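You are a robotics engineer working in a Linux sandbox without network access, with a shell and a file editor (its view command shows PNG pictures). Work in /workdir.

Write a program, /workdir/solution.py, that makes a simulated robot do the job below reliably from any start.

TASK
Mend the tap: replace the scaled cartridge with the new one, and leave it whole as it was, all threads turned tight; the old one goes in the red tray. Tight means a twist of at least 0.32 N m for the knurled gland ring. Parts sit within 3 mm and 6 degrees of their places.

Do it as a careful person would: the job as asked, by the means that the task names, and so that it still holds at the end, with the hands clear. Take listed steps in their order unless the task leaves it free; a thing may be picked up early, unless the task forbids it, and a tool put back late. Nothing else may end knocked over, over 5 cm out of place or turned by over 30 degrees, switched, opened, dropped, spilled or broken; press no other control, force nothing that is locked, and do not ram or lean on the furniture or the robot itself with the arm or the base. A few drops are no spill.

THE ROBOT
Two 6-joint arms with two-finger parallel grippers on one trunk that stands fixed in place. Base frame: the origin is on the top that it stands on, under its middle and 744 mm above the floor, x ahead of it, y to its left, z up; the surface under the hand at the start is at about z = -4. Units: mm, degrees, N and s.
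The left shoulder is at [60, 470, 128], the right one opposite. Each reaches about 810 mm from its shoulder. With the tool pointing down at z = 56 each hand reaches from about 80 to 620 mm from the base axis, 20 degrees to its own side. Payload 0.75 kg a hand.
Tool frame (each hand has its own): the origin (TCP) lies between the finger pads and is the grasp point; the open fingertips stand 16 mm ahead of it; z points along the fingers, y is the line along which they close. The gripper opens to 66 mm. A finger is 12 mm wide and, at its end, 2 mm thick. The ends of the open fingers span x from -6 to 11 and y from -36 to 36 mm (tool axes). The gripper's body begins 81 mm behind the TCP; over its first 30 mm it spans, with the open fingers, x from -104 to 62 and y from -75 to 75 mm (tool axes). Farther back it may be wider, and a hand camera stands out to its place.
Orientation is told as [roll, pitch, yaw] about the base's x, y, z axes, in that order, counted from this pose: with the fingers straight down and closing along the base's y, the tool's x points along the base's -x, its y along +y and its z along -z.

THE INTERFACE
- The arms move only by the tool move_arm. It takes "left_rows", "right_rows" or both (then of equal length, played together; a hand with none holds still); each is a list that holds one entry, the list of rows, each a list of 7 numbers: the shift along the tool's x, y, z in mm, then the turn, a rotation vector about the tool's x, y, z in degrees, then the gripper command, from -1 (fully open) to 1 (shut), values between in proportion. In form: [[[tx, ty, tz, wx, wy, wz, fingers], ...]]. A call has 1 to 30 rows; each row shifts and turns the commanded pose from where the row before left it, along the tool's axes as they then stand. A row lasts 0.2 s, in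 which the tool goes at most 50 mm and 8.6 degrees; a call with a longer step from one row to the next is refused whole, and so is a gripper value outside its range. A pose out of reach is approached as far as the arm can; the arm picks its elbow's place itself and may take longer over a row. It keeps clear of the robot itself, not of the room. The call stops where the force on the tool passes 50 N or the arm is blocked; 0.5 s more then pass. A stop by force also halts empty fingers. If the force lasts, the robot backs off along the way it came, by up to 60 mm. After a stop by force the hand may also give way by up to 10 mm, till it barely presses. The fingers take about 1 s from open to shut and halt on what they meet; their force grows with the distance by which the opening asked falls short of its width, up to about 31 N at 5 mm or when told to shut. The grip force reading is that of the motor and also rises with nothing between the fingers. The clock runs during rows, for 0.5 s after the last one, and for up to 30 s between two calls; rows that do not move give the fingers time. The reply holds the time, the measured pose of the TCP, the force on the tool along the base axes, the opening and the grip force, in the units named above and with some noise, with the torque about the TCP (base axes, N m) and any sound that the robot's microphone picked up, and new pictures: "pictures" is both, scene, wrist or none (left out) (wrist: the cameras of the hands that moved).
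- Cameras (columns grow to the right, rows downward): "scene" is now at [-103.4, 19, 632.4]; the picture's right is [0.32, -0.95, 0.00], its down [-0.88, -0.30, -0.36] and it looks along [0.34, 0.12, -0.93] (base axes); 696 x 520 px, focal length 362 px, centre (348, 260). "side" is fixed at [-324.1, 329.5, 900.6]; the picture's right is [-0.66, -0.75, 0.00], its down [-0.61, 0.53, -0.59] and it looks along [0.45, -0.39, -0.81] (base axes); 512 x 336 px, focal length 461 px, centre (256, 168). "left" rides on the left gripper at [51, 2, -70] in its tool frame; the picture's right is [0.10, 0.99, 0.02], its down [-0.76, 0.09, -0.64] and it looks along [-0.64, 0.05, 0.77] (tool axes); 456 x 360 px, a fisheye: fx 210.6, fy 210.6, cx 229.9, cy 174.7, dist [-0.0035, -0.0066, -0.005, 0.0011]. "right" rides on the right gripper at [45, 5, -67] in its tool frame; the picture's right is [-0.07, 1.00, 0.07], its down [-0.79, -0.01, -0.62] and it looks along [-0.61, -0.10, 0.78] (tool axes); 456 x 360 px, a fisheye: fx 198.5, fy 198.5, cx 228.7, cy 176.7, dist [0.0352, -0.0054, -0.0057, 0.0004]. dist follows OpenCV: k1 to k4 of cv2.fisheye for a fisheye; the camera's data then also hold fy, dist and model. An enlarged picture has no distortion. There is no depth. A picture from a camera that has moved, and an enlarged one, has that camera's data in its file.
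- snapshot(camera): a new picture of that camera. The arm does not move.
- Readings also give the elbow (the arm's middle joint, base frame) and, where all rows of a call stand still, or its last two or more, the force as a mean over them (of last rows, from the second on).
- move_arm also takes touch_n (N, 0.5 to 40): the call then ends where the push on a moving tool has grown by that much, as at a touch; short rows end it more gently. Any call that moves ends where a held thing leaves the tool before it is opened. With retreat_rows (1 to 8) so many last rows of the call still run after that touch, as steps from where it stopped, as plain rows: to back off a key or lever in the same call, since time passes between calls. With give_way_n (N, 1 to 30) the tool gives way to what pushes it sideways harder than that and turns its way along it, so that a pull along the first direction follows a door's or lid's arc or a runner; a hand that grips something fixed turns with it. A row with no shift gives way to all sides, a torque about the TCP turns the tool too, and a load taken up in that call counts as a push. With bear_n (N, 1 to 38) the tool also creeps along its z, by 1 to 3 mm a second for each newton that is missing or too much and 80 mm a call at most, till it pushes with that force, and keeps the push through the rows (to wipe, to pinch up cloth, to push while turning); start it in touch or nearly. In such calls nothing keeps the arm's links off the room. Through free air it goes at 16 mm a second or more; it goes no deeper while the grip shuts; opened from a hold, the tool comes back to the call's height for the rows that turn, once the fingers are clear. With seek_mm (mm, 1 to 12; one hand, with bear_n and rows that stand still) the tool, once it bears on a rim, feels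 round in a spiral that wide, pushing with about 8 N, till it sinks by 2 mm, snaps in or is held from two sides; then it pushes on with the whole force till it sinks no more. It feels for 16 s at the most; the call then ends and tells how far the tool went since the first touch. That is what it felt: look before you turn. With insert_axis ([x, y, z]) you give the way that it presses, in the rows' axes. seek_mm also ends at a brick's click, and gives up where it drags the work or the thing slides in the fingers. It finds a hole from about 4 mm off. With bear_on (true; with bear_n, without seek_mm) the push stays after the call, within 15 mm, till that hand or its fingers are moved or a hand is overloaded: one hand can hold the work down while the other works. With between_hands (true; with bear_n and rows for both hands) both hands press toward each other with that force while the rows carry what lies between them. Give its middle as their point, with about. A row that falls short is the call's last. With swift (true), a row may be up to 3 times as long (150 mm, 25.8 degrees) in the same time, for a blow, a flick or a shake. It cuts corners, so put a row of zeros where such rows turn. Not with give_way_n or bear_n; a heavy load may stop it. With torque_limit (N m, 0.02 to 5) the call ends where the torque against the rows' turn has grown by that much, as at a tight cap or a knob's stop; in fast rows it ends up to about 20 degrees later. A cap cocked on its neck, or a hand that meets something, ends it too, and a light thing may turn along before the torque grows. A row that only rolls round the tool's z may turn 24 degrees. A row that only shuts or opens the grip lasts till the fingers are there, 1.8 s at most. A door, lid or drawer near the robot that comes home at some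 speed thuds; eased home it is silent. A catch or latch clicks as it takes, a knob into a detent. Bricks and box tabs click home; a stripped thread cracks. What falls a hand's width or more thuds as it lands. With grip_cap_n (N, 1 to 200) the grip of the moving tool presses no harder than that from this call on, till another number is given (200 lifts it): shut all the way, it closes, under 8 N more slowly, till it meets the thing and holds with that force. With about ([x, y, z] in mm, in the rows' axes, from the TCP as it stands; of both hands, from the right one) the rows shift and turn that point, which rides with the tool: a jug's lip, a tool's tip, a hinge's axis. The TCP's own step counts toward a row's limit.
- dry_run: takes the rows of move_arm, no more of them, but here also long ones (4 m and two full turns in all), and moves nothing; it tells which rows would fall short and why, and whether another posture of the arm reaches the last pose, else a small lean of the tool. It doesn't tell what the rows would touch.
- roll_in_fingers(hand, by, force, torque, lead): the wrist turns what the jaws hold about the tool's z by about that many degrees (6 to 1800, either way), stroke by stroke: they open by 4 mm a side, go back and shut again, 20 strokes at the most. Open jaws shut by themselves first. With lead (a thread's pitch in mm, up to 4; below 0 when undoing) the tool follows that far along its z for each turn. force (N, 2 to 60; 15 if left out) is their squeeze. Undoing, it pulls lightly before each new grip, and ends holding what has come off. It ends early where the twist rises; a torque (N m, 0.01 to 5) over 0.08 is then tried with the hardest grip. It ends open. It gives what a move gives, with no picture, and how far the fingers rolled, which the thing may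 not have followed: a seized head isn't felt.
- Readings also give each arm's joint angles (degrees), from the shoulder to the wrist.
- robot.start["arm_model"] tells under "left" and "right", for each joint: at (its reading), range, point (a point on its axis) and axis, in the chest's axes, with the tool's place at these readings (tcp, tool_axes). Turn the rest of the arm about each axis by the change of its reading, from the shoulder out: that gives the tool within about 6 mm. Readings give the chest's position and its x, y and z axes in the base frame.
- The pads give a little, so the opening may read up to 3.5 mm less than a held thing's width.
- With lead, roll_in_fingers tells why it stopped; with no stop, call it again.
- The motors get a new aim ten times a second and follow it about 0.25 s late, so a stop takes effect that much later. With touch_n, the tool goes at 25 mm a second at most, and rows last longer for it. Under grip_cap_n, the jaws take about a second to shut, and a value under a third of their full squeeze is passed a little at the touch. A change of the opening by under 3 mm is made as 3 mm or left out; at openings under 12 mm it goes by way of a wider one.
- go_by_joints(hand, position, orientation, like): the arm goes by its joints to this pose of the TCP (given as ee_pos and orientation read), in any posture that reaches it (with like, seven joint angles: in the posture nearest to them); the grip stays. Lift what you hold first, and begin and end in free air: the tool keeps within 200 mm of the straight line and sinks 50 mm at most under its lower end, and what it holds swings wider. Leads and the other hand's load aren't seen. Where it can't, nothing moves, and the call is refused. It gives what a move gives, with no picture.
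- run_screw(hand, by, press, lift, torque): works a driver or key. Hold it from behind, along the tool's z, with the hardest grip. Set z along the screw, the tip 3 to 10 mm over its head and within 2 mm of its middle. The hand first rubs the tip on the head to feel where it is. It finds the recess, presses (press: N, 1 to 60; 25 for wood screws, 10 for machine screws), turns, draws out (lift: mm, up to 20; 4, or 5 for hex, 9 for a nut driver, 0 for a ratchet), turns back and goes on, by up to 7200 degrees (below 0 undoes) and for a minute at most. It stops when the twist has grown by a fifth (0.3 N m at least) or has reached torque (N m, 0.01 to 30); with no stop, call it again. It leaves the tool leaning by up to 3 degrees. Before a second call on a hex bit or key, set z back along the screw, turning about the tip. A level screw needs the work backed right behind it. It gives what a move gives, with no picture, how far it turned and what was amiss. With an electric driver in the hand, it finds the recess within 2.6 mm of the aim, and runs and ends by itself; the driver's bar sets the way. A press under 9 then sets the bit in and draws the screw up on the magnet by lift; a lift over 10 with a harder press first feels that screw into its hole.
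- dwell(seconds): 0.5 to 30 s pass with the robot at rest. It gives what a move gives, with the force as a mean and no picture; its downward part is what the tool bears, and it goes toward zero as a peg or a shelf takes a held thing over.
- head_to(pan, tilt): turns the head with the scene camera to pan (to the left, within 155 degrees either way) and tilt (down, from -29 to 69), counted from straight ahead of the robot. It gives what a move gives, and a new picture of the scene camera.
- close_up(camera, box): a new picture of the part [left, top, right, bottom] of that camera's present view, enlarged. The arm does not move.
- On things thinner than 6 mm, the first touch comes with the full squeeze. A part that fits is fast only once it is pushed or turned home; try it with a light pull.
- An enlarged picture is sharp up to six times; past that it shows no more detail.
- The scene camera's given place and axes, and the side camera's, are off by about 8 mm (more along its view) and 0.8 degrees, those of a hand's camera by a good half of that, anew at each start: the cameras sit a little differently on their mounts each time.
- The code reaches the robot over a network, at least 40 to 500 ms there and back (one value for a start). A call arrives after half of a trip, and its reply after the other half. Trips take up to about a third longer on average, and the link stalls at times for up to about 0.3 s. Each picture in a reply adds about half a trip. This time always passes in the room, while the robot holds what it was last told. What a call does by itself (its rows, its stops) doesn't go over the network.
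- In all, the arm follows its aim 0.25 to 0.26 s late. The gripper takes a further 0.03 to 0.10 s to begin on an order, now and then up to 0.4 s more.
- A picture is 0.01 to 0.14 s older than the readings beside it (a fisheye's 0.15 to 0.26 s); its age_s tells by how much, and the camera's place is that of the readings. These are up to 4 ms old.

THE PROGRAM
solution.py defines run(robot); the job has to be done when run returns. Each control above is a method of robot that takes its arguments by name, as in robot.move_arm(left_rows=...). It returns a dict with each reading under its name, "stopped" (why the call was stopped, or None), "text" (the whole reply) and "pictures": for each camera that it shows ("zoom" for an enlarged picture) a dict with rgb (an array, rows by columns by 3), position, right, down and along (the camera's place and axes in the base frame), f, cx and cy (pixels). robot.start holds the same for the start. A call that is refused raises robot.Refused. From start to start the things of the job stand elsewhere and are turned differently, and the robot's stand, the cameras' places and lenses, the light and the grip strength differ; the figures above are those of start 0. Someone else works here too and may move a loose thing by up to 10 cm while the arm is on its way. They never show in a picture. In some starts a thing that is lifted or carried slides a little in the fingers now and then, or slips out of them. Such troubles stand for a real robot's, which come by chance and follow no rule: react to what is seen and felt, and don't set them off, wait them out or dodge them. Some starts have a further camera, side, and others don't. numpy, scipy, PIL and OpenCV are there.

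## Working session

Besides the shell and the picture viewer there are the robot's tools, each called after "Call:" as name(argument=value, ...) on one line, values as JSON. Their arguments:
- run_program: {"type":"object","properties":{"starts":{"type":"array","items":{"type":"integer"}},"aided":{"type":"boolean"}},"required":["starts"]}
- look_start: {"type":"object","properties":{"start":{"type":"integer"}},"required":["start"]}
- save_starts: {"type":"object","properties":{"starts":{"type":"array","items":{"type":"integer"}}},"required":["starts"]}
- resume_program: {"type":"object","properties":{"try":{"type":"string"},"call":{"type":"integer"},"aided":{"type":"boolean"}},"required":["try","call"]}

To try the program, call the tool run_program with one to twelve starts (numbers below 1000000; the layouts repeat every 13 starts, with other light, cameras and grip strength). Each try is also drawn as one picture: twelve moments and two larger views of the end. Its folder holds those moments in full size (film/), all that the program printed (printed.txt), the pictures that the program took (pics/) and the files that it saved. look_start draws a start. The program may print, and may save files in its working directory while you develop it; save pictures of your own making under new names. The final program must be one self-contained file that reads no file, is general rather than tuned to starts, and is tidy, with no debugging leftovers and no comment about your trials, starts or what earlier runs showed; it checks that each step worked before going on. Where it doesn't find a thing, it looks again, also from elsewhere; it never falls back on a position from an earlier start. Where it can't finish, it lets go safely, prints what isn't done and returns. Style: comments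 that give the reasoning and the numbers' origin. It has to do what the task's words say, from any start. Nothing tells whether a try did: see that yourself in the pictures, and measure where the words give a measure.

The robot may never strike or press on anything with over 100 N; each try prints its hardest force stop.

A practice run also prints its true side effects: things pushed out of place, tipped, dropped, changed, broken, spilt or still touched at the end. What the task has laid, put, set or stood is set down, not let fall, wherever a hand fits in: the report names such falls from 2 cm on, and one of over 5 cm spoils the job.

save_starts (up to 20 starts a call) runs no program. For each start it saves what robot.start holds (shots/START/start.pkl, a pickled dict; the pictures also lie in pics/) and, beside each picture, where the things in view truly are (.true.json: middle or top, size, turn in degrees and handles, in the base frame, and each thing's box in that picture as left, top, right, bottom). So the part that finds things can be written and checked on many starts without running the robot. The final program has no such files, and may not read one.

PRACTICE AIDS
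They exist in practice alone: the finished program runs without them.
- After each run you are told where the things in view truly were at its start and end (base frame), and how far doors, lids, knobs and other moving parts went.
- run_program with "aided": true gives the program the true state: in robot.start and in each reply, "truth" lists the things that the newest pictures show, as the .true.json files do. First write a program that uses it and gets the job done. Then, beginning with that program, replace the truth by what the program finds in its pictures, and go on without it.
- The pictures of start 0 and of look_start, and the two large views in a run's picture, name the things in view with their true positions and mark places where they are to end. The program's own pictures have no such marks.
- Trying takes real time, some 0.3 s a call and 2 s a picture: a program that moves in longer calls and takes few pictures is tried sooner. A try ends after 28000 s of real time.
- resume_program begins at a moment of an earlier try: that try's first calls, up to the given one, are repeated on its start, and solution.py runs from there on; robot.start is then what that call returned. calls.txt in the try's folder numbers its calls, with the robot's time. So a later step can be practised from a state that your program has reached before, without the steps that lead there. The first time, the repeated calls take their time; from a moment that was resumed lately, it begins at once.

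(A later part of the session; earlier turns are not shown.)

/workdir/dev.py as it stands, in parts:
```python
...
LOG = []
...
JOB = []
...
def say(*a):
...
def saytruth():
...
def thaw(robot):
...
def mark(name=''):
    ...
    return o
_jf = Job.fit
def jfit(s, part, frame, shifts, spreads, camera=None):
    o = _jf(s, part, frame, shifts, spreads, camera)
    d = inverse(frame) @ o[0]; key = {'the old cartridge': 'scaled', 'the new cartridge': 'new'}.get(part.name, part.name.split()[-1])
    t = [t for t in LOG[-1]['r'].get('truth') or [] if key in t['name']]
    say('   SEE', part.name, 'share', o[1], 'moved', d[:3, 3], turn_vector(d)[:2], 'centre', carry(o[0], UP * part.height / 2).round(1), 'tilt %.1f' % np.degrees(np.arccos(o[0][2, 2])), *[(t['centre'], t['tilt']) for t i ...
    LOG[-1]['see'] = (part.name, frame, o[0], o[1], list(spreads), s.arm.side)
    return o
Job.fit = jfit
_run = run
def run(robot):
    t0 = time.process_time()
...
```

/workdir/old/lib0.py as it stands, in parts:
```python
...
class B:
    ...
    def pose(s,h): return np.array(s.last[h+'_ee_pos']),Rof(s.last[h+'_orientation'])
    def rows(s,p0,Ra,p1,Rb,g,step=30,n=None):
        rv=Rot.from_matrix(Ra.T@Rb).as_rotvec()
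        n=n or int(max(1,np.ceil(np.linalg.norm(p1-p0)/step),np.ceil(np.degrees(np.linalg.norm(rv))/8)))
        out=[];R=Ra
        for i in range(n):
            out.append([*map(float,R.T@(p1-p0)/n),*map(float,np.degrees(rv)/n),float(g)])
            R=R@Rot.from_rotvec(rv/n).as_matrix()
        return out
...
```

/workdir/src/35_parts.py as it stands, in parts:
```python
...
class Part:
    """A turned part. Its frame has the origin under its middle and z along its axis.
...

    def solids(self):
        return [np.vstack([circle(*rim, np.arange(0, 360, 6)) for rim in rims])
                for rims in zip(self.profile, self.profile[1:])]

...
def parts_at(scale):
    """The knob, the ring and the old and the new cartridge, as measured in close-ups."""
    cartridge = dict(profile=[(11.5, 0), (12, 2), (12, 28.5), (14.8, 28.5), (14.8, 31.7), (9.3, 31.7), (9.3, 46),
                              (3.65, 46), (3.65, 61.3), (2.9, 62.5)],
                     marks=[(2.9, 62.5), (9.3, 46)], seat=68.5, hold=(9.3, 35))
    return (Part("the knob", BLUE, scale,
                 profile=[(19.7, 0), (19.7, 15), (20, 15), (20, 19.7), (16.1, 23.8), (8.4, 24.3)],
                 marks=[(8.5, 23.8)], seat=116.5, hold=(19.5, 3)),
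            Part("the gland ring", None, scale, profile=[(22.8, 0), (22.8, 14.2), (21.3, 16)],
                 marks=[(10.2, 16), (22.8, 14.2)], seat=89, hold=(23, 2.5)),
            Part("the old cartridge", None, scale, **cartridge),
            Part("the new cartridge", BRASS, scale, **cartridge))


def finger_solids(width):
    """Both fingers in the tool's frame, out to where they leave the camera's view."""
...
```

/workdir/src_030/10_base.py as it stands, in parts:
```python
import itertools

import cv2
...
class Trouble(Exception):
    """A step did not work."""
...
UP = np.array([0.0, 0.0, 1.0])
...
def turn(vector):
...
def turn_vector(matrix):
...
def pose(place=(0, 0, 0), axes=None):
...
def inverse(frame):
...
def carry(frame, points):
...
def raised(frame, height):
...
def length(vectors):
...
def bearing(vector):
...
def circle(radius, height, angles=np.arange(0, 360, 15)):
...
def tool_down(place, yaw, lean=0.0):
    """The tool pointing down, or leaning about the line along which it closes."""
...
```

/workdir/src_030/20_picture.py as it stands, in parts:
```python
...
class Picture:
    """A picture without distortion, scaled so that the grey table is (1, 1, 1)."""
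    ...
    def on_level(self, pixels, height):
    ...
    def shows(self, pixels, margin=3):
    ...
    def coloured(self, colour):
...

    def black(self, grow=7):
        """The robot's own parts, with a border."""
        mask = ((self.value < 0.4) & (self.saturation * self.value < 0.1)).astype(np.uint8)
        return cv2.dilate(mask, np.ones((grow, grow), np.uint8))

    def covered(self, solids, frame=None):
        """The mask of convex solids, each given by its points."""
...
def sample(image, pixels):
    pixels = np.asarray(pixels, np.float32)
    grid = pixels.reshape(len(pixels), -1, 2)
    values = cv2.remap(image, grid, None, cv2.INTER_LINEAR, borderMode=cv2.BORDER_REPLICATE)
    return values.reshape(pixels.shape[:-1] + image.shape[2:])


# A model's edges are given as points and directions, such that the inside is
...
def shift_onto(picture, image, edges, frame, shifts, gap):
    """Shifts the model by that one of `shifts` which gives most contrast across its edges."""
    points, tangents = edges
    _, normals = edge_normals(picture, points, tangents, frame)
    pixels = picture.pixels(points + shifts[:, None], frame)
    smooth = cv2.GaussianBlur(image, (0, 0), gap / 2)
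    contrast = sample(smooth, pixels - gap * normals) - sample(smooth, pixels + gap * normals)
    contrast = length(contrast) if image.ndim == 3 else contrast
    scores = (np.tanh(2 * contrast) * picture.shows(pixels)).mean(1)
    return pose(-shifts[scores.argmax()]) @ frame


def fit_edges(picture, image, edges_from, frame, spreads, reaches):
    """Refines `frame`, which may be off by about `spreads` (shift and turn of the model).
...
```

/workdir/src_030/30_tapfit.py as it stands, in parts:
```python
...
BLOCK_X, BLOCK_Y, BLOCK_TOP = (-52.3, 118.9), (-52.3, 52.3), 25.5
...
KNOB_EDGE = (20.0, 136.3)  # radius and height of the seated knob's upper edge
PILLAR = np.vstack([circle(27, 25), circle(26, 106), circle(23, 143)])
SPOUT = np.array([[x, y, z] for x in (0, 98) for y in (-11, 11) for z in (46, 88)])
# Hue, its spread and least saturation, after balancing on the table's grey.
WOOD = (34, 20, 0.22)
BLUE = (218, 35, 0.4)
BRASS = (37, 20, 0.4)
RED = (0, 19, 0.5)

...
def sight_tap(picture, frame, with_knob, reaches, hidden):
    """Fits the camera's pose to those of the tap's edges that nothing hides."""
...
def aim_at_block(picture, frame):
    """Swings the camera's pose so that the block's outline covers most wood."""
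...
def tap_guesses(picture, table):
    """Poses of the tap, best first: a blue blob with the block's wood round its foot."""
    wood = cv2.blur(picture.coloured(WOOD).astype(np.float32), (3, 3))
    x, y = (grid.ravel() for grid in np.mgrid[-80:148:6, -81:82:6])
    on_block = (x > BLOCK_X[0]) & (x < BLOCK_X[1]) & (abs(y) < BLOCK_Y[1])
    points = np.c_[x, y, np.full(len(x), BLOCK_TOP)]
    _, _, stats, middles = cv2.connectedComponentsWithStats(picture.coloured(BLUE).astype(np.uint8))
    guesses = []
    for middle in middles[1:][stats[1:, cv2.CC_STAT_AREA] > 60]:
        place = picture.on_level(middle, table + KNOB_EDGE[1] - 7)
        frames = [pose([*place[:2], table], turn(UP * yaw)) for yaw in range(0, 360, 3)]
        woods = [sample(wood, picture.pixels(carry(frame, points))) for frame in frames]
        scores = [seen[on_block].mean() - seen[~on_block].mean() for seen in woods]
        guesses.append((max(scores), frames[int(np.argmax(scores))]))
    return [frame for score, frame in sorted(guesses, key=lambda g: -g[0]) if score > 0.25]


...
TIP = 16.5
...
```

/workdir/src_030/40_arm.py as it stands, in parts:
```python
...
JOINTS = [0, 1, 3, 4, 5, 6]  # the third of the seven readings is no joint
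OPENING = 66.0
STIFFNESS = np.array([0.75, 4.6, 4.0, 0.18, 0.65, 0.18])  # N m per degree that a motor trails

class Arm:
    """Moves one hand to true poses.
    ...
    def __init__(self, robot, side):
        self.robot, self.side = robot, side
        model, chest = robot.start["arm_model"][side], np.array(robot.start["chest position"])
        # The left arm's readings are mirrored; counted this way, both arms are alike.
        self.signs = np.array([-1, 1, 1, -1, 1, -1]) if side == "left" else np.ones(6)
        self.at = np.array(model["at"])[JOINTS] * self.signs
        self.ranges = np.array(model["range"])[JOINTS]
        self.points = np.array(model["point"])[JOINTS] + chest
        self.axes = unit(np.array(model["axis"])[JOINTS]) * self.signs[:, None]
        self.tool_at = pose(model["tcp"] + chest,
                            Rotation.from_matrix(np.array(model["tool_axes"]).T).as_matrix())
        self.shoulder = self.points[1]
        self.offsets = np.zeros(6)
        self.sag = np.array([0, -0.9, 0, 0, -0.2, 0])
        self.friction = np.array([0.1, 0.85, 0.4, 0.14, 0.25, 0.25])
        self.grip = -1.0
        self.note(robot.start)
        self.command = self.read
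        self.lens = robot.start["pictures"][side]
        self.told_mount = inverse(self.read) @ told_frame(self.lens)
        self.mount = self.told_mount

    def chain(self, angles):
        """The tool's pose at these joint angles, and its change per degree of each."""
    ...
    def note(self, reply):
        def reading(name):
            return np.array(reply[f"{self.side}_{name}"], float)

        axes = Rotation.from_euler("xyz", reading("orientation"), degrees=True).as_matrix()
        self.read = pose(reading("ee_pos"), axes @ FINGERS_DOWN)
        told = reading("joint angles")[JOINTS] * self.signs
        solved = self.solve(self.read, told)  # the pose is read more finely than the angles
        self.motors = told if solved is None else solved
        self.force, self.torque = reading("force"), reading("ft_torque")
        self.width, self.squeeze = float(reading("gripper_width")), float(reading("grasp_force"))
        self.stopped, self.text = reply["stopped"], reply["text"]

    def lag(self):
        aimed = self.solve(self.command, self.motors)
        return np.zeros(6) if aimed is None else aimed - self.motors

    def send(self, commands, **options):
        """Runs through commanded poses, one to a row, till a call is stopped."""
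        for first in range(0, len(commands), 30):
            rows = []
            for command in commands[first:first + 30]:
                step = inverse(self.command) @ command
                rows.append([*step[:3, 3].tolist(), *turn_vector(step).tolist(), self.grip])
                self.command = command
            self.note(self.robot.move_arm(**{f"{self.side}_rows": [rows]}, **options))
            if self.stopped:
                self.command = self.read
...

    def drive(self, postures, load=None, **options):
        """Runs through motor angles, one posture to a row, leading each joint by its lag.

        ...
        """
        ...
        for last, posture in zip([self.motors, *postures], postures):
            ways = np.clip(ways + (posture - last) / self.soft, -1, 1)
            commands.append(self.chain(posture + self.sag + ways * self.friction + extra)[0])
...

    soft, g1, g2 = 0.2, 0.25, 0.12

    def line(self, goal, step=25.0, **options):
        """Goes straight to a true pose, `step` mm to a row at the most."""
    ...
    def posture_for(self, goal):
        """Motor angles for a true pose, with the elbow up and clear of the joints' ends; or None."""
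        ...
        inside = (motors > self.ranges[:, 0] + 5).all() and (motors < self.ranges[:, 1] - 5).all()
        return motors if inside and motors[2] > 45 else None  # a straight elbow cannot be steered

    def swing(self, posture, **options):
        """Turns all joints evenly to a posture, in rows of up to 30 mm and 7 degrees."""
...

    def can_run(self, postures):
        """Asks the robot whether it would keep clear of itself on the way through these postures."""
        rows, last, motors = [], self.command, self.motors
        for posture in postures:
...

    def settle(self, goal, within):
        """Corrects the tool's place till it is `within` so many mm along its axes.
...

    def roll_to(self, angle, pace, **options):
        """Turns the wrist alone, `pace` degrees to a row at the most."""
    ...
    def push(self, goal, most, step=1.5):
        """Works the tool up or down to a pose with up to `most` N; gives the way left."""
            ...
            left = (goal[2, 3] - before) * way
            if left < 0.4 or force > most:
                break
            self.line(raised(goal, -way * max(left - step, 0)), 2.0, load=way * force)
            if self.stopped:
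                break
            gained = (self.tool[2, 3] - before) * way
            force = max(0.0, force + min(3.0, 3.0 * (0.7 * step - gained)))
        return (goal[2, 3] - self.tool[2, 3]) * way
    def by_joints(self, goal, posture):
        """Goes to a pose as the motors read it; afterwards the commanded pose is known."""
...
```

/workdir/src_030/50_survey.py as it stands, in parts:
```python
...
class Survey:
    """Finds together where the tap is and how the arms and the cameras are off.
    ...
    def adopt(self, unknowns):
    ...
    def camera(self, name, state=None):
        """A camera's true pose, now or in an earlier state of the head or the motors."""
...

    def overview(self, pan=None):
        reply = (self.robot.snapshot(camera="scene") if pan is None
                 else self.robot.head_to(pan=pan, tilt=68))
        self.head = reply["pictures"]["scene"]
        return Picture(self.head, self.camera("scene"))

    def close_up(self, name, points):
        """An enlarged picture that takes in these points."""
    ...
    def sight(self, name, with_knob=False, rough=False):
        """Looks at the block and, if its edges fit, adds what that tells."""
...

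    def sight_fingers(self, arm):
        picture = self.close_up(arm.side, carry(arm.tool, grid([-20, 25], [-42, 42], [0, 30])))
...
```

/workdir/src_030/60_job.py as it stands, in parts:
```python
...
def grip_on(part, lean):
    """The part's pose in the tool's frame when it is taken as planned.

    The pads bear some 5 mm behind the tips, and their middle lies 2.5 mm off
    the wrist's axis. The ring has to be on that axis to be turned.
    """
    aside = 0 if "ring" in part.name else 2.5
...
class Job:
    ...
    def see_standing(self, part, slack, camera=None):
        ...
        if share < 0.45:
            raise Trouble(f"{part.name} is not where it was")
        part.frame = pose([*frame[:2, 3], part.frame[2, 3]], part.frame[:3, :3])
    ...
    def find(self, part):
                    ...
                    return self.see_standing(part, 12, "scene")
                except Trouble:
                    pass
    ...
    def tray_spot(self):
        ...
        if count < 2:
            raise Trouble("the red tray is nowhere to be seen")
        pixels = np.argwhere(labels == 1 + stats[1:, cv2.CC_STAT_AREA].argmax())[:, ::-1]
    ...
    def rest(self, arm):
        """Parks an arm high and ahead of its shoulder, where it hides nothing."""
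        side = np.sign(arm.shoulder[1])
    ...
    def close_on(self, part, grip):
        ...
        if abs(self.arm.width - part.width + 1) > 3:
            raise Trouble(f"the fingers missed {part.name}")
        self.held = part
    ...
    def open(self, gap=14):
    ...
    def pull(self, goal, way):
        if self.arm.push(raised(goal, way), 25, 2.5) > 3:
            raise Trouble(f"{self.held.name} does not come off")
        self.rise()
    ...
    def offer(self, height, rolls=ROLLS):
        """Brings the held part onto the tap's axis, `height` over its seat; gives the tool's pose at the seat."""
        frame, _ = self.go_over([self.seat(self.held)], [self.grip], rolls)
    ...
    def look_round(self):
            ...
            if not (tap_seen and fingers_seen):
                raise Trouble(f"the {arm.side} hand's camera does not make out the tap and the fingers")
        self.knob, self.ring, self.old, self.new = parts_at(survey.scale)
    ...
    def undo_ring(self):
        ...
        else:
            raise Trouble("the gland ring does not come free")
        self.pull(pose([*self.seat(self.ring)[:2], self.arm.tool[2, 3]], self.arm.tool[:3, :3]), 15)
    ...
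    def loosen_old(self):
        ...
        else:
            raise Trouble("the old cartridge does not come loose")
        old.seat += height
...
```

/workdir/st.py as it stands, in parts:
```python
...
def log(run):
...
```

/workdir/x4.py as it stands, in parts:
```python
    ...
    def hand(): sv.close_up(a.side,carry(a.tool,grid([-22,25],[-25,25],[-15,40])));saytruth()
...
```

View /workdir/tmp/a.png

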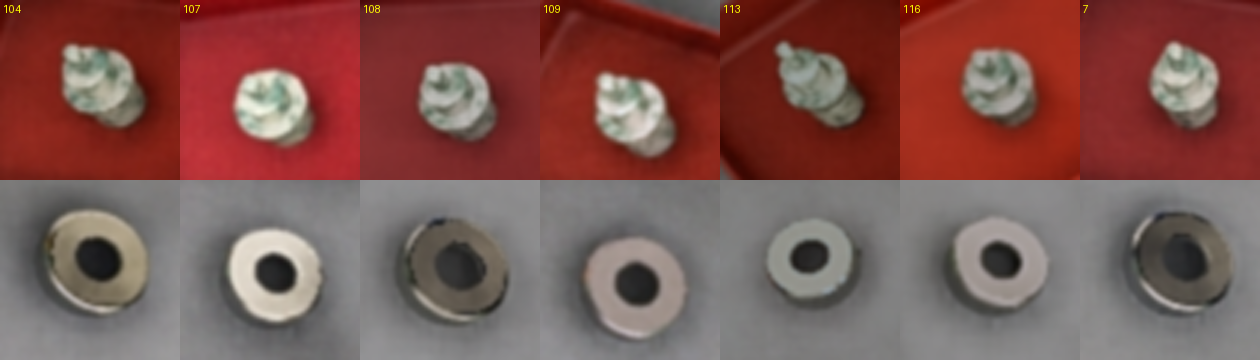

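```bash
cd /workdir && python3 - <<'E'
def sub(f,a,b):
    s=open(f).read(); assert s.count(a)==1,(f,a); open(f,'w').write(s.replace(a,b))
f='src/35_parts.py'
sub(f,'''profile=[(11.5, 0), (12, 2), (12, 28.5), (14.8, 28.5), (14.8, 31.7), (9.3, 31.7), (9.3, 46),
                              (3.65, 46), (3.65, 61.3), (2.9, 62.5)],
                     marks=[(2.9, 62.5), (9.3, 46)], seat=68.5, hold=(9.3, 35))''','''profile=[(11.9, 1.1), (11.9, 28.9), (15.2, 28.9), (15.2, 31.5),
                              (9.6, 31.5), (9.6, 46), (3.6, 46), (3.6, 61.6)],
                     marks=[(3.6, 61.6), (9.6, 46)], seat=68.5, hold=(9.4, 35))''')
sub(f,'Part("the old cartridge", None,','Part("the old cartridge", VERDIGRIS,')
sub(f,'''    def solids(self):''','''    def patches(self, picture):
        """The mask of what could be this part. Chrome has no colour, but the ring's hole is dark."""
        mask = picture.coloured(self.colour) if self.colour else picture.value < 0.5
        if self.colour not in (BLUE, BRASS):
            mask &= ndimage.maximum_filter(picture.saturation, 5) < 0.4
        return ndimage.binary_closing(mask, iterations=2).astype(np.uint8)

    def solids(self):''')
f='src/30_tapfit.py'
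sub(f,'BRASS = (37, 20, 0.4)\n','BRASS = (42, 25, 0.4)\nVERDIGRIS = (120, 55, 0.06)\n')
sub(f,'''    wood = cv2.blur(picture.coloured(WOOD).astype(np.float32), (3, 3))
    x, y = (grid.ravel() for grid in np.mgrid[-80:148:6, -81:82:6])''','''    wood = cv2.blur(picture.coloured(WOOD).astype(np.float32), (3, 3))
    x, y = grid(np.arange(-80, 148, 6), np.arange(-81, 82, 6)).T''')
sub(f,'WOOD = (34, 20, 0.22)','WOOD = (38, 24, 0.14)')
sub(f,'PILLAR = np.vstack','RIM = (17.0, 97.0)  # and of the threaded mouth of the bore\nPILLAR = np.vstack')
f='src/40_arm.py'
sub(f,'''        self.grip = -1.0
''','''        self.grip, self.heard = -1.0, ""
''')
sub(f,'''reply["stopped"], reply["text"]
''','''reply["stopped"], reply["text"]
        self.heard += "".join(line for line in self.text.splitlines() if "heard" in line)
''')
sub(f,'''            rows = []
            for command in commands[first:first + 30]:
                step = inverse(self.command) @ command
                rows.append([*step[:3, 3].tolist(), *turn_vector(step).tolist(), self.grip])
                self.command = command
            self.note(self.robot.move_arm(**{f"{self.side}_rows": [rows]}, **options))
''','''            batch = commands[first:first + 30]
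            self.note(self.robot.move_arm(**self.rows(batch), **options))
            self.command = batch[-1]
''')
sub(f,'''    def send(self, commands''','''    def rows(self, commands):
        steps = [inverse(last) @ command for last, command in zip([self.command, *commands], commands)]
        return {f"{self.side}_rows": [[[*s[:3, 3].tolist(), *turn_vector(s).tolist(), self.grip] for s in steps]]}

    def send(self, commands''')
s=open(f).read()
a=s.index('    def lag(self)');b=s.index('    def rows(')
s=s[:a]+s[b:]
a=s.index('        rows, last, motors = [], self.command');b=s.index('    def settle')
s=s[:a]+'''        tools = [self.chain(angles)[0] for last, posture in zip([self.motors, *postures], postures)
                 for angles in np.linspace(last, posture, int(abs(posture - last).max() / 40) + 2)[1:]]
        return "fall short" not in self.robot.dry_run(**self.rows(tools))["text"]

    def route(self, posture):
        """The postures on the way to another. The arm turns where it is drawn in, short of the leaflet."""
        inner, outer = sorted([self.motors, posture],
                              key=lambda angles: length(self.chain(angles)[0][:2, 3] - self.shoulder[:2]))
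        return [np.r_[outer[0], inner[1:]], posture] if abs(outer[0] - inner[0]) > 30 else [posture]

'''+s[b:]
a=s.index('    def swing(');b=s.index('    def can_run')
s=s[:a]+'''    def swing(self, posture):
        """Goes to a posture by turning all joints evenly, in rows of up to 30 mm and 7 degrees."""
        postures = [self.motors]
        for end in self.route(posture):
            start = postures[-1]
            tools = [self.chain(angles)[0] for angles in np.linspace(start, end, 9)]
            steps = [inverse(first) @ last for first, last in zip(tools, tools[1:])]
            count = int(8 * max(max(length(s[:3, 3]) / 30, length(turn_vector(s)) / 7) for s in steps)) + 1
            shares = np.r_[0.3, np.arange(1, count), count - 0.3, count] / count  # eased at both ends
            postures += [start + share * (end - start) for share in shares]
        self.drive(postures[1:])

'''+s[b:]
s=s.replace('self.soft','0.2').replace('self.g1','0.25').replace('self.g2','0.12').replace('    soft, g1, g2 = 0.2, 0.25, 0.12\n\n','')
open(f,'w').write(s)
sub(f,'''        return motors if inside and motors[2] > 45 else None  # a straight elbow cannot be steered
''','''        # A straight elbow cannot be steered, and the room may end just beyond the left arm's stand.
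        outboard = UPPER_ARM * np.sin(np.radians(motors[:2])).prod() * (self.side == "left")
        return motors if inside and motors[2] > 40 and outboard < 125 else None
''')
sub(f,'OPENING = 66.0\n','OPENING, UPPER_ARM = 66.0, 300.0\nHARDEST = 42.0  # N as read; the robot stops itself at 50\n')
sub(f,'''    def roll_to(''','''    def come_down(self, goal, within):
        """Goes down to a pose. The first aim is high, since a long move may end 6 mm too low."""
        self.line(raised(goal, 6), 8)
        self.settle(goal, within)

    def rock(self, shift):
        """Rocks the tool to and fro, which lets a tight fit creep under a steady push or pull."""
        self.send([pose(shift * way) @ self.command for way in [1, 1, -1, -1] * 2 + [0]])

    def roll_to(''')
sub(f,'''            if left < 0.4 or force > most:
                break
            self.line(raised(goal, -way * max(left - step, 0)), 2.0, load=way * force)
            if self.stopped:
                break
            gained = (self.tool[2, 3] - before) * way
            force = max(0.0, force + min(3.0, 3.0 * (0.7 * step - gained)))''','''            if left < 0.4 or force > most or length(self.force) > HARDEST:
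                break
            self.line(raised(goal, -way * max(left - step, 0)), 2.0, load=way * force)
            gained = (self.tool[2, 3] - before) * way
            force = max(0.0, force + min(3.0, 3.0 * (0.7 * step - gained)))''')
E
cat > src/60_hands.py <<'E'
# ---------------------------------------------------------------- seeing and handling parts

TRAVEL = 185.0  # the TCP's height over the table at which whatever it holds clears the tap
ROLLS = (0, 35, -35, 70, -70, 90, -90, 110, -110, 140, -140)  # of the wrist, in order of preference
LEANS = (0, 10, -10, 20, -20, 30)
# The undersides of the gripper's body and of its camera.
BODY = np.vstack([grid(np.linspace(-104, 62, 12), np.linspace(-75, 75, 11), [-81]),
                  grid([35, 57, 80], [-25, 0, 25], [-55])])
PLAY = 22.0  # by how much the fingers are wider than a part as they come down round it
GRASP = [0.9, 1.8, 1.3]  # how far the tool may be off as the fingers shut; they centre it along y
# How far a fit may shift and turn a part that stands, one in the tap, and one between the fingers.
STANDING = [3, 3, 0.5, 0.2, 0.2, 0.01]
IN_TAP = [0.5, 0.5, 3, 0.5, 0.5, 0.01]
IN_HAND = [4, 1, 4, 1.5, 3, 0.01]


def grip_on(part, lean):
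    """The part's pose in the tool's frame when it is taken as planned.

    The pads bear some 5 mm behind the tips, and their middle lies 2.5 mm off
    the wrist's axis. The ring has to be on that axis to be turned.
    """
    aside = 0 if "ring" in part.name else 2.5
    return pose([aside, 0, TIP - 5]) @ inverse(tool_down(UP * (part.hold + 5), 0, lean))


class Hands:
    """Both arms, of which one works at a time while the other rests."""

    def __init__(self, robot):
        self.arms = {side: Arm(robot, side) for side in ("left", "right")}
        self.survey = Survey(robot, self.arms)
        self.arm = self.arms["right"]
        self.held = self.grip = None  # the part in the working hand, and its pose there

    # Places

    def seat(self, part):
        return self.survey.tap[:3, 3] + UP * part.seat

    def height(self):
        """How far the held part is over its seat."""
        return (self.arm.tool @ self.grip)[2, 3] - self.seat(self.held)[2]

    def at_tap(self, frame):
        return length(frame[:2, 3] - self.survey.tap[:2, 3]) < 20

    def on_block(self, place):
        x, y, _ = self.survey.from_tap(pose(place))[:3, 3]
        return BLOCK_X[0] < x < BLOCK_X[1] and BLOCK_Y[0] < y < BLOCK_Y[1]

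    def nearest_arm(self, place):
        return min(self.arms.values(), key=lambda arm: length(place - arm.shoulder))

    def other_arm(self, arm):
        return self.arms["left" if arm.side == "right" else "right"]

    # Seeing

    def hand_in(self, picture, with_load=False):
        """The mask of the working hand's fingers in a picture of its own camera."""
        solids = finger_solids(self.arm.width)
        if with_load:
            solids += [carry(self.grip, solid) for solid in self.held.solids()]
        mask = picture.covered([carry(self.arm.tool, solid) for solid in solids])
        return cv2.dilate(mask, np.ones((13, 13), np.uint8))

    def fit(self, part, frame, shifts, spreads, camera=None):
        """Looks at a part that should be at `frame`, but for one of `shifts`.

        Gives its true pose and the share of its edges that fit: 0.55 to 0.95
        for the part, and up to 0.3 for other things.
        """
        reach = part.radius + 4
        box = shifts.min(0) - [reach, reach, 4], shifts.max(0) + [reach, reach, part.height + 4]
        picture = self.survey.close_up(camera or self.arm.side, carry(frame, grid(*zip(*box))))
        hidden = self.hand_in(picture) * (camera != "scene")

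        def edges(seen):
            points, tangents = part.edges(picture, seen, hidden)
            on_tap = carry(inverse(self.survey.tap) @ picture.frame @ inverse(seen), points) / self.survey.scale
            free = (length(on_tap[:, :2]) > RIM[0]) | (on_tap[:, 2] > RIM[1])
            return points[free], tangents[free]

        seen = inverse(frame) @ picture.frame
        seen = shift_onto(picture, picture.rgb, edges(seen), seen, shifts, 4)
        seen, _, share = fit_edges(picture, picture.rgb, edges, seen, spreads, (10, 7, 5))
        return picture.frame @ inverse(seen), share

    def see_standing(self, part, slack, camera=None):
        steps = np.linspace(-slack, slack, 31)
        frame, share = self.fit(part, part.frame, grid(steps, steps, [0]), STANDING, camera)
        if share < 0.45:
            raise Trouble(f"{part.name} is not where it was")
        part.frame = pose([*frame[:2, 3], part.frame[2, 3]], part.frame[:3, :3])

    def see_in_tap(self, part):
        """How far a part is over its seat, or None if it is not made out there."""
        steps = np.arange(-1.5, 1.6, 0.5)
        frame, share = self.fit(part, pose(self.seat(part)), grid(steps, steps, np.arange(-1, 24)), IN_TAP)
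        return max(frame[2, 3] - self.seat(part)[2], 0) if share > 0.5 else None

    def still_held(self):
        """The pads give, so that the opening reads about 1 mm less than the part's width."""
        return abs(self.arm.width + 1 - self.held.width) < 3

    def see_held(self):
        """Finds how the held part sits in the fingers, since it may have slid."""
        if not self.still_held():
            raise Trouble(f"{self.held.name} has left the fingers")
        steps = np.arange(-7, 7.1, 0.5)
        frame, share = self.fit(self.held, self.arm.tool @ self.grip, grid(steps, [0], steps), IN_HAND)
        if share > 0.5:
            self.grip = inverse(self.arm.tool) @ frame

    def table_view(self, lookout=None):
        """A picture of the table: from the head with both arms out of the way, or from a hand."""
        if lookout is None:
            self.rest(self.arm)
            return self.survey.close_up("scene", grid([-120, 340], [-430, 430], [self.survey.table]))
        self.use(lookout)
        side = np.sign(lookout.shoulder[1])
        lookout.swing(lookout.posture_for(tool_down([110, side * 130, 280], -side * 82, 20)))
        return self.survey.close_up(lookout.side, grid([-80, 300], [-side * 40, side * 400], [self.survey.table]))

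    def find(self, part):
        """Whether a part stands on the table or the block. Looks first where it was left."""
        last = self.survey.tap if part.frame is None else part.frame
        block, middle_height = BLOCK_TOP * self.survey.scale, min(part.height, 30) - 3
        for lookout in (None, self.arm, self.other_arm(self.arm)):
            picture = self.table_view(lookout)
            places = [last[:3, 3]]
            _, _, stats, middles = cv2.connectedComponentsWithStats(part.patches(picture))
            for middle, area in zip(middles[1:], stats[1:, cv2.CC_STAT_AREA]):
                high, low = (picture.on_level(middle, self.survey.table + z + middle_height) for z in (block, 0))
                place = (high if self.on_block(high) else low) - UP * middle_height
                radius = np.sqrt(area / np.pi) * carry(inverse(picture.frame), place)[2] / picture.f
                if 0.25 < radius / part.radius < 1.8 and place[0] < 340:
                    places.append(place)
            places = [place for place in places if not self.at_tap(pose(place))]
            for place in sorted(places, key=lambda place: length(place - last[:3, 3]))[:6]:
                part.frame = pose(place)
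                with contextlib.suppress(Trouble):
                    self.see_standing(part, 12, lookout.side if lookout else "scene")
                    return True
        part.frame = None
        return False

    def free_spots(self, arms, reach):
        """Places on the bare table within `reach` of these arms' shoulders, the roomiest first."""
        picture = self.table_view()
        xs, ys = np.arange(-120, 320, 2), np.arange(-400, 400, 2)
        cells = grid(xs, ys, [self.survey.table])
        pixels = picture.pixels(cells).reshape(len(xs), len(ys), 2)
        # Soft shadows stay under this steepness; the edges of things pass it.
        steepness = ndimage.gaussian_gradient_magnitude(np.log(sample(picture.rgb, pixels).mean(2) + 0.05), 1)
        bare = (steepness < 0.035) & (sample(picture.grey().astype(np.uint8), pixels) > 0) & picture.shows(pixels)
        room = 2 * ndimage.distance_transform_edt(np.pad(bare, 1))[1:-1, 1:-1].ravel()
        from_tap = length(cells - self.survey.tap[:3, 3])
        from_shoulders = np.array([length((cells - arm.shoulder)[:, :2]) for arm in arms])
        scores = np.minimum(room, 65) - 0.03 * from_tap
        scores[(room < 42) | (from_tap < 125) | (from_shoulders.min(0) < 190) | (from_shoulders.max(0) > reach)] = 0
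        spots = []
        while scores.max() > 0 and len(spots) < 6:
            spots.append(cells[scores.argmax()])
            scores[length(cells - spots[-1]) < 30] = 0
        return spots

    def see_tray(self):
        """The middle of the red tray's floor, and whether something is in the tray."""
        self.rest(self.arm)
        for pan in (0, 40, -40):
            picture = self.survey.overview(pan)
            red = picture.coloured(RED)
            outlines, _ = cv2.findContours(red.astype(np.uint8), cv2.RETR_EXTERNAL, cv2.CHAIN_APPROX_SIMPLE)
            hulls = [cv2.convexHull(outline) for outline in outlines if cv2.contourArea(outline) > 1200]
            if hulls:
                break
        else:
            raise Trouble("the red tray is nowhere to be seen")
        tray = cv2.fillConvexPoly(np.zeros(red.shape, np.uint8), max(hulls, key=cv2.contourArea), 1)
        # Its walls are 30 mm high and its floor 4 mm thick; a cartridge covers 200 pixels or more.
        middle = picture.on_level(np.argwhere(tray)[:, ::-1], self.survey.table + 18).mean(0)
        filled = (ndimage.binary_erosion(tray, iterations=3) & (picture.saturation < 0.35)).sum() > 60
        if pan:
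            self.survey.overview(0)
        return np.array([*middle[:2], self.survey.table + 4]), filled

    def check_ground(self, place, colour):
        """Makes sure that the ground under the held part is as it was when the hand set out."""
        disc = place + np.vstack([circle(radius, 0, np.arange(0, 360, 5)) for radius in (0, 12, 24, 36)])
        picture = self.survey.close_up(self.arm.side, place + circle(60, 0))
        pixels = picture.pixels(disc)
        free = picture.shows(pixels) & (sample(self.hand_in(picture, True), pixels) == 0)
        ground = picture.coloured(colour) if colour else picture.grey()
        if (free & (sample(ground.astype(np.uint8), pixels) == 0)).sum() > 0.12 * len(disc):
            raise Trouble(f"the place for {self.held.name} has changed")

    # Moving

    def use(self, arm):
        if arm is not self.arm:
            self.rest(self.arm)
        self.arm = arm

    def rise(self):
        way = self.survey.table + TRAVEL - self.arm.tool[2, 3]
        if way > 12:
            self.arm.line(raised(self.arm.tool, way), 12)

    def rest(self, arm):
        """Parks an arm high and ahead of its shoulder, where it hides nothing."""
        side = np.sign(arm.shoulder[1])
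        goal = tool_down([276, side * 391, 330], -side * 20)
        if length(goal[:3, 3] - arm.tool[:3, 3]) > 30:
            self.rise()
            arm.swing(arm.posture_for(goal))

    def clears_tap(self, tool, opening):
        """Whether the hand keeps 5 mm or more off the pillar and the spout."""
        points = [(BODY, 38, 142)]
        if not self.at_tap(tool):
            fingers = [np.linspace(*ends, 20) for solid in finger_solids(opening)
                       for ends in itertools.combinations(solid, 2)]
            points.append((np.vstack(fingers), 29, 132))
        for part, radius, top in points:
            x, y, z = carry(inverse(self.survey.tap) @ tool, part).T / self.survey.scale
            if (((np.hypot(x, y) < radius) & (z < top)) | ((abs(x - 50) < 54) & (abs(y) < 16) & (z < 93))).any():
                return False
        return True

    def way_over(self, arm, part, places, grips, rolls=ROLLS):
        """The first place and grip with which an arm can have a part upright, or None.

        Gives the part's frame, the grip and the posture at travelling height.
        """
        for place, grip, roll in itertools.product(places, grips, rolls):
            frame = pose(place, turn(UP * (bearing(place - arm.shoulder) - roll)))
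            tool = frame @ inverse(grip)
            if self.clears_tap(tool, min(part.width + PLAY, OPENING)):
                way = self.survey.table + TRAVEL - tool[2, 3]
                postures = [arm.posture_for(raised(tool, way * share)) for share in (1, 0.5, -0.05)]
                if all(p is not None for p in postures) and arm.can_run(arm.route(postures[0]) + postures[1:]):
                    return frame, grip, postures[0]
        return None

    def can_take(self, arm, part, place, leans):
        return self.way_over(arm, part, [place], [grip_on(part, lean) for lean in leans]) is not None

    def go_over(self, part, places, grips, rolls=ROLLS):
        way = self.way_over(self.arm, part, places, grips, rolls)
        if way is None:
            raise Trouble(f"the {self.arm.side} hand finds no way for {part.name}")
        frame, grip, posture = way
        self.arm.swing(posture)
        return frame, grip

    # Handling

    def close_on(self, part, grip):
        self.arm.fingers(0)
        off = carry(inverse(self.arm.tool @ grip), part.frame[:3, 3])
        self.held, self.grip = part, grip @ pose(off * [1, 0, 1])
        if not self.still_held():
            raise Trouble(f"the fingers missed {part.name}")

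    def let_go(self, gap=14):
        """Takes the strain off the arm, lest it spring, and opens the fingers."""
        part, self.held = self.held, None
        self.arm.line(self.arm.tool, load=0)
        self.arm.fingers(part.width + gap)

    def grasp_in_tap(self, part, leans=LEANS, rolls=ROLLS):
        """Takes hold of a part in the tap; gives the tool's pose for the part at its seat."""
        self.use(self.nearest_arm(self.seat(part)))
        self.arm.fingers(OPENING)
        frame, grip = self.go_over(part, [self.seat(part)], [grip_on(part, lean) for lean in leans], rolls)
        self.survey.sight(self.arm.side)
        frame[:3, 3] = self.seat(part)
        part.frame = raised(frame, self.see_in_tap(part) or 0)
        self.arm.come_down(part.frame @ inverse(grip), GRASP)
        self.close_on(part, grip)
        return frame @ inverse(self.grip)

    def lift_off(self, seated, height):
        """Draws the held part straight up till it is `height` over its seat, and then clear."""
        if self.height() < height and self.arm.push(raised(seated, height), 30, 2.5) > 3:
            raise Trouble(f"{self.held.name} does not come off")
        self.rise()
        self.see_held()

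    def pick_up(self, part, leans):
        """Takes a part that stands at its frame, looking at it anew on the way down."""
        arm = self.arm
        arm.fingers(OPENING)
        part.frame, grip = self.go_over(part, [part.frame[:3, 3]], [grip_on(part, lean) for lean in leans])
        arm.line(raised(part.frame @ inverse(grip), 80 - part.hold), 20)
        self.see_standing(part, 12)
        arm.fingers(part.width + PLAY)
        arm.line(raised(part.frame @ inverse(grip), part.height + 8 - part.hold), 10)
        self.see_standing(part, 5)
        arm.come_down(part.frame @ inverse(grip), GRASP)
        self.see_standing(part, 4)
        self.close_on(part, grip)
        arm.line(raised(arm.tool, 12), 4)
        self.see_held()
        self.rise()

    def set_down(self, places, colour=None):
        """Stands the held part at the first of these places that the hand can get to."""
        part = self.held
        frame, _ = self.go_over(part, places, [self.grip])
        if not self.on_block(frame[:3, 3]):
            self.check_ground(frame[:3, 3], colour)
        self.arm.line(raised(frame @ inverse(self.grip), 20), 15)
        self.see_held()
        goal = frame @ inverse(self.grip)
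        self.arm.line(raised(goal, 5), 5)
        if self.arm.push(raised(goal, -9), 5) < 0.5:
            raise Trouble(f"there is nothing under {part.name}")
        part.frame = frame
        self.let_go()
        self.rise()

    def fetch(self, part, arm, leans=LEANS):
        """Gets a standing or held part into that hand; the other one passes it on if need be."""
        if not self.held:
            self.use(arm if self.can_take(arm, part, part.frame[:3, 3], leans) else self.other_arm(arm))
            self.pick_up(part, leans)
        if self.arm is not arm:
            # Both reach little more than the middle line, where the block usually is.
            spots = self.survey.on_tap([[x, -35, BLOCK_TOP] for x in (100, 90, 80, 70, 60)])
            spots = [spot for spot in sorted(spots, key=lambda spot: abs(spot[1])) if abs(spot[1]) < 60]
            spots = spots or self.free_spots(self.arms.values(), 515)
            self.set_down(spot for spot in spots if self.can_take(arm, part, spot, leans[:3]))
            self.use(arm)
            self.pick_up(part, leans)

    def offer(self, height, rolls=ROLLS):
        """Brings the held part onto the tap's axis, `height` over its seat; gives the tool's pose at the seat."""
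        frame, _ = self.go_over(self.held, [self.seat(self.held)], [self.grip], rolls)
        self.survey.sight(self.arm.side)
        self.see_held()
        frame[:3, 3] = self.seat(self.held)
        self.held.frame, over = frame, raised(frame, height * self.survey.scale)
        self.arm.line(raised(over @ inverse(self.grip), 7), 8)
        self.see_held()
        self.arm.settle(over @ inverse(self.grip), [0.6, 0.6, 2])
        return frame @ inverse(self.grip)


E
rm src/60_job.py; cat > src/70_job.py <<'E'
# ---------------------------------------------------------------- the job

STROKE = 150.0  # the wrist rolls from this angle to its negative; its ends are at 175
THREAD = 7.5  # how far the ring rises till it is off its thread
TIGHT = 0.55  # N m as read: the 0.32 asked for, the wrist's friction of up to 0.1 and a margin
TRIES = 5  # for each step


class Job(Hands):
    """The steps. Each can begin anew from whatever a failed try has left."""

    def look_round(self):
        survey = self.survey
        for arm in self.arms.values():
            self.rest(arm)
            arm.by_joints(arm.command, arm.motors)
        survey.find_tap()
        near = self.nearest_arm(survey.tap[:3, 3])
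        # Views as distance short of the tap, height, roll and lean.
        for arm, views in ((self.other_arm(near), [(60, 220, 0, -20), (110, 200, 70, 0)]),
                           (near, [(0, 230, 60, 0), (0, 185, -70, 0), (0, 180, 60, 0)])):
            self.use(arm)
            heading = bearing(survey.tap[:3, 3] - arm.shoulder)
            tap_seen = fingers_seen = False
            for back, height, roll, lean in views:
                place = survey.on_tap(UP * height) - circle(back, 0, [heading])[0]
                posture = arm.posture_for(tool_down(place, heading - roll, lean))
                if posture is not None and arm.can_run(arm.route(posture)):
                    arm.swing(posture)
                    fingers_seen = fingers_seen or survey.sight_fingers(arm)
                    tap_seen |= survey.sight(arm.side, with_knob=True, rough=True)
            if not (tap_seen and fingers_seen):
                raise Trouble(f"the {arm.side} hand's camera does not make out the tap and the fingers")
        self.knob, self.ring, self.old, self.new = parts_at(survey.scale)
        for part in (self.knob, self.ring, self.old):
            part.frame = pose(self.seat(part))

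    def is_off(self, part):
        """Whether a part stands somewhere off the tap."""
        left_in_tap = part.frame is not None and self.at_tap(part.frame)
        return not left_in_tap and self.find(part)

    def take_off(self, part, release):
        spots = self.free_spots([self.nearest_arm(self.seat(part))], 400)
        if not self.held:
            if self.is_off(part):
                return
            release()
        self.set_down(spots)

    def pull_knob(self):
        self.take_off(self.knob, lambda: self.lift_off(self.grasp_in_tap(self.knob), 18))

    def undo_ring(self):
        self.take_off(self.ring, self.unscrew)

    def on_axis(self, height):
        """The tool as it is rolled, on the tap's axis, with the held part `height` over its seat."""
        tool = self.arm.tool
        return pose([*self.survey.tap[:2, 3], tool[2, 3] + height - self.height()], tool[:3, :3])

    def regrip_ring(self, roll):
        self.see_held()
        self.ring.frame[:3, 3] = self.seat(self.ring) + UP * max(self.height(), 0)
        self.let_go()
        self.arm.roll_to(roll, 22)
        grip = grip_on(self.ring, 0)
        self.arm.settle(self.ring.frame @ inverse(grip), GRASP)
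        self.close_on(self.ring, grip)

    def unscrew(self):
        """Turns the ring till a light pull lifts it; that takes about four turns."""
        self.grasp_in_tap(self.ring, [0], [STROKE])
        arm = self.arm
        for _ in range(10):
            arm.roll_to(STROKE - 20, 5)
            arm.roll_to(-STROKE, 20)
            if self.height() > THREAD / 2:
                tool = arm.tool
                if arm.push(raised(tool, 6), 8, 2) < 3:
                    return self.lift_off(self.on_axis(0), 27)
                arm.line(tool, load=0)
            self.regrip_ring(STROKE)
        raise Trouble("the gland ring does not come free")

    def draw_old(self):
        """Works the old cartridge up till its seal is free, 22 mm over its seat.

        The seal may hold as hard as the pads do, so a plain pull could slip
        off. Rocked, it walks out under a light pull; but the pads walk up its
        neck too, and then go down for a new grip while the seal holds it.
        """
        seated = self.grasp_in_tap(self.old)
        arm, old, grip, lead = self.arm, self.old, self.grip, 6
        for _ in range(30):
            before = arm.tool[2, 3]
            arm.line(raised(seated, before - seated[2, 3] + lead), 2, load=0)
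            if arm.tool[2, 3] < before + 2:
                arm.rock(old.frame[:3, 0] * 9)
            if arm.tool[2, 3] < before + 2:
                lead = min(lead + 2, 14)
            self.see_held()
            if self.height() > 22:
                return self.lift_off(seated, 34)
            if self.grip[2, 3] > grip[2, 3] + 2.5 and self.height() < 17:
                old.frame[2, 3] = self.seat(old)[2] + self.height()
                self.let_go(6)
                arm.settle(old.frame @ inverse(grip), GRASP)
                self.close_on(old, grip)
        raise Trouble("the old cartridge does not come loose")

    def bin_old(self):
        spot, filled = self.see_tray()
        if not filled:
            if not (self.held or self.is_off(self.old)):
                self.draw_old()
            self.fetch(self.old, self.nearest_arm(spot))
            self.set_down([spot], RED)
            self.check_tray()

    def check_tray(self):
        if not self.see_tray()[1]:
            raise Trouble("the old cartridge is not in the tray")

    def bring(self, part, height, leans=LEANS, rolls=ROLLS):
        """Gets a part onto the tap's axis, held; gives the tool's pose for the part at its seat."""
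        if not (self.held or self.is_off(part)):
            return self.grasp_in_tap(part, leans, rolls)
        self.fetch(part, self.nearest_arm(self.seat(part)), leans)
        return self.offer(height, rolls)

    def insert_new(self):
        """Pushes the new cartridge home, no harder than its seal needs.

        The pads may slide down its neck till the tips bear on the flange, 3.5 mm lower.
        """
        seated = self.bring(self.new, 34)
        if self.height() > 20 and self.arm.push(raised(seated, 20), 6) > 6:
            raise Trouble("the new cartridge does not enter the bore")
        for most in (10, 25, 45, 60, 60):
            self.arm.push(raised(seated, -4), most, 2.5)
            self.arm.line(self.arm.tool, load=0)
            self.see_held()
            if self.height() < 1.2:
                self.let_go()
                return self.rise()
            self.arm.line(self.arm.tool, load=-most / 2)
            self.arm.rock(seated[:3, 0] * 5)
        raise Trouble("the new cartridge does not go home")

    def tighten(self):
        """Turns on in small steps; whether the twist then reaches its mark."""
        twists = [0.0]
        while len(twists) < 25 and twists[-1] < TIGHT:
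            self.arm.send([self.arm.command @ pose(axes=turn(UP * 3))])
            twists.append(self.arm.torque[2])
        # Pads that slip short of the mark have still done enough if they keep up 0.44 N m.
        return twists[-1] >= TIGHT or np.median(twists[-9:]) > 0.44

    def screw_ring(self):
        self.bring(self.ring, 30, [0], [-STROKE])
        for _ in range(12):
            if self.height() > THREAD - 2:  # a light push helps the thread to catch
                self.arm.push(self.on_axis(2), 6)
            self.arm.roll_to(STROKE, 10, torque_limit=0.2)
            stiff = self.arm.stopped or self.arm.torque[2] > 0.25
            self.regrip_ring(-STROKE)
            if stiff and self.tighten():
                break
        else:
            raise Trouble("the gland ring does not come tight")
        self.see_held()
        height = self.height()
        self.let_go()
        self.rise()
        if height > 2.5:
            self.unscrew()
            raise Trouble("the gland ring binds short of its seat")

    def push_knob(self):
        """Slides the knob onto the stem and presses on its top, since the pads would slip, till it snaps."""
        seated = self.bring(self.knob, 19)
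        arm, knob = self.arm, self.knob
        arm.heard = ""
        arm.push(raised(seated, -1), 6)
        self.see_held()
        if self.height() > 7:
            raise Trouble("the knob does not go onto the stem")
        self.let_go()
        top = raised(knob.frame, knob.height - knob.hold) @ inverse(grip_on(knob, 0))
        arm.line(raised(top, 16), 8)
        arm.fingers(8)
        arm.settle(raised(top, 7), [2, 2, 3])
        for most in (8, 20, 35, 60):
            if "snap" not in arm.heard:
                arm.push(raised(top, -5), most, 2.5)
        self.rise()
        if "snap" not in arm.heard:
            raise Trouble("the knob does not snap home")

    def recover(self):
        """Gets the working hand up and clear. A part that is well into the tap is left there."""
        part = self.held
        if part and not self.still_held():
            part.frame = None
            self.let_go()
        elif part and self.at_tap(self.arm.tool) and self.height() < 10:
            self.let_go()
        self.rise()

    def withdraw(self):
        if self.held:
            self.set_down(self.free_spots([self.arm], 400))
        self.rest(self.arm)


STEPS = [("find the tap", Job.look_round),
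         ("take the knob off", Job.pull_knob),
         ("take the gland ring off", Job.undo_ring),
         ("put the old cartridge in the red tray", Job.bin_old),
         ("fit the new cartridge", Job.insert_new),
         ("screw the gland ring tight", Job.screw_ring),
         ("press the knob on", Job.push_knob),
         ("leave the old cartridge in the red tray", Job.check_tray)]


def succeeds(robot, job, step):
    for _ in range(TRIES):
        try:
            step(job)
            return True
        except (Trouble, robot.Refused) as trouble:
            print("Trouble:", trouble)
            with contextlib.suppress(Trouble, robot.Refused):
                job.recover()
    return False


def run(robot):
    job = Job(robot)
    undone = list(itertools.dropwhile(lambda step: succeeds(robot, job, step[1]), STEPS))
    if not succeeds(robot, job, Job.withdraw):
        undone.append(("get the hands clear", None))
    print("Not done: " + "; ".join(name for name, _ in undone) if undone else "The tap is mended.")
E
python3 - <<'E'
def sub(f,a,b):
    s=open(f).read(); assert s.count(a)==1,(f,a); open(f,'w').write(s.replace(a,b))
sub('src/10_base.py','import itertools\n','import contextlib\nimport itertools\n')
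sub('src/20_picture.py','''    def black(self, grow=7):''','''    def grey(self):
        """What looks like the table, be it in shadow."""
        return (self.saturation < 0.2) & (self.value > 0.45)

    def black(self, grow=7):''')
sub('src/20_picture.py','''    points, tangents = edges
    _, normals''','''    points, tangents = edges
    if len(points) < 20:
        return frame
    _, normals''')
sub('src/20_picture.py','''    pixels = np.asarray(pixels, np.float32)
    grid = pixels.reshape(len(pixels), -1, 2)
    values = cv2.remap(image, grid, None, cv2.INTER_LINEAR, borderMode=cv2.BORDER_REPLICATE)
''','''    pixels = np.asarray(pixels, np.float32)
    if not len(pixels):
        return np.zeros(0)
    values = cv2.remap(image, pixels.reshape(len(pixels), -1, 2), None, cv2.INTER_LINEAR,
                       borderMode=cv2.BORDER_REPLICATE)
''')
sub('src/50_survey.py','''    def overview(self, pan=None):
        reply = (self.robot.snapshot(camera="scene") if pan is None
                 else self.robot.head_to(pan=pan, tilt=68))
        self.head = reply["pictures"]["scene"]
''','''    def overview(self, pan):
        self.head = self.robot.head_to(pan=pan, tilt=68)["pictures"]["scene"]
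''')
sub('src/50_survey.py','''    def sight_fingers(self, arm):''','''    def find_tap(self):
        """Begins the survey with the head's camera, which turns aside for another look if need be."""
        self.sightings = []
        for pan in (0, -30, 30):
            for guess in tap_guesses(self.overview(pan), self.table):
                for yaw in (0, 10, -10):
                    self.first_guess = guess @ pose(axes=turn(UP * yaw))
                    self.adopt(np.zeros(len(self.spreads)))
                    if self.sight("scene", with_knob=True, rough=True):
                        if pan:
                            self.overview(0)
                        return
        raise Trouble("the tap is nowhere to be seen")

    def sight_fingers(self, arm):''')
s=open('dev.py').read()
s=s.replace("_run = run\n",'''_succeeds = succeeds
def succeeds(robot, job, step):
    names = [s.__name__ for _, s in STEPS] + ['withdraw']
    if names.index(step.__name__) < names.index(globals().get('STEP') or names[0]): return True
    def wrapped_step(job):
        mark(step.__name__)
        try: step(job)
        except Trouble as e:
            say('TROUBLE', e, [f.name for f in traceback.extract_tb(e.__traceback__)][1:5]); print(len(LOG) - 1, step.__name__, end=' '); raise
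        finally: saytruth()
    return _succeeds(robot, job, wrapped_step)
_jinit = Hands.__init__
def jinit(s, robot):
    if 'STATE' in globals():
        s.__dict__.update(thaw(robot).__dict__); JOB.clear()
    else: _jinit(s, robot)
    JOB.append(s)
Hands.__init__ = jinit
TRIES = globals().get('DEVTRIES', 3)
_run = run
''').replace("_jf = Job.fit","_jf = Hands.fit").replace("Job.fit = jfit","Hands.fit = jfit")
s=s.replace("say('   SEE', part.name,","say('   SEE', traceback.extract_stack()[-2].name[4:], key,")
open('dev.py','w').write(s)
E
./build.sh dev; cat > q.py <<'E'
from st import *
import glob,json
from tune import truetap
bad=0
for d in sorted(glob.glob('runs/030_*')):
    L=log(d);e=[e for e in L if e['n']=='head_to'][0]
    pic=Picture(e['r']['pictures']['scene'],e['frame']);G=tap_guesses(pic,-4)
    T=[e['tap'] for e in L if 'tap' in e][-1]
    o=[]
    for e in L[:26]:
        if e['n']=='close_up' and e['draw'][0][0].shape[0]!=90:
            p=Picture(e['r']['pictures']['zoom'],e['frame']);tap=G[0] if e['k']['camera']=='scene' else e['tap']
            g=inverse(tap)@p.frame;g[:3,3]/=e['scale']
            o.append(round(sight_tap(p,aim_at_block(p,g),True,(30,20,12,6,3),p.black())[2],2))
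    print(d[-3:],len(G),round(bearing(G[0][:3,0])-bearing(T[:3,0])),*o)
E
python3 q.py
```

```text
104 1 3 1.0 0.97 0.96 1.0 1.0 0.98
105 1 0 0.99 0.99 0.99 1.0 0.99 0.93
106 1 0 0.96 1.0 1.0 1.0 1.0 1.0
107 1 -2 0.99 1.0 0.98 1.0 1.0 0.91
108 1 1 0.97 0.98 0.99 1.0 0.95 0.99
109 1 -1 0.92 0.92 0.97 1.0 0.99
110 3 -1 1.0 0.98 0.98 1.0 1.0 0.96Traceback (most recent call last):
  File "/workdir/q.py", line 11, in <module>
    if e['n']=='close_up' and e['draw'][0][0].shape[0]!=90:
                              ~^^^^^^^^
KeyError: 'draw'
```

```bash
cd /workdir && cat > ed.py <<'E'
def sub(f,a,b):
    f='/workdir/'+f; s=open(f).read(); assert s.count(a)==1,(f,s.count(a),a); open(f,'w').write(s.replace(a,b))
def cut(f,a,b,new):
    f='/workdir/'+f; s=open(f).read(); i=s.index(a); j=s.index(b,i); open(f,'w').write(s[:i]+new+s[j:])
H,J,A,S,P,T,PIC='src/60_hands.py','src/70_job.py','src/40_arm.py','src/50_survey.py','src/35_parts.py','src/30_tapfit.py','src/20_picture.py'
E
python3 - <<'E'
from ed import *
sub(H,'''            spots = spots or self.free_spots(self.arms.values(), 515)
            self.set_down(spot for spot in spots if self.can_take(arm, part, spot, leans[:3]))
''','''            self.set_down(spots or [spot for spot in self.free_spots(self.arms.values(), 515)
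                                    if self.can_take(arm, part, spot, leans[:1])])
''')
E
./build.sh dev; sed -i "s/if e\['n'\]=='close_up' and e\['draw'\]/if 'draw' in e and e['draw']/" q.py; python3 q.py | tail -5
```

```text
112 1 0 1.0 0.9 1.0 1.0 0.95
113 1 0 1.0 0.9 0.96 1.0 0.96
114 1 -1 0.98 0.96 0.48 1.0 0.98 0.96
115 1 21 0.98
116 1 0 0.97 0.78 1.0 0.98 0.97
```

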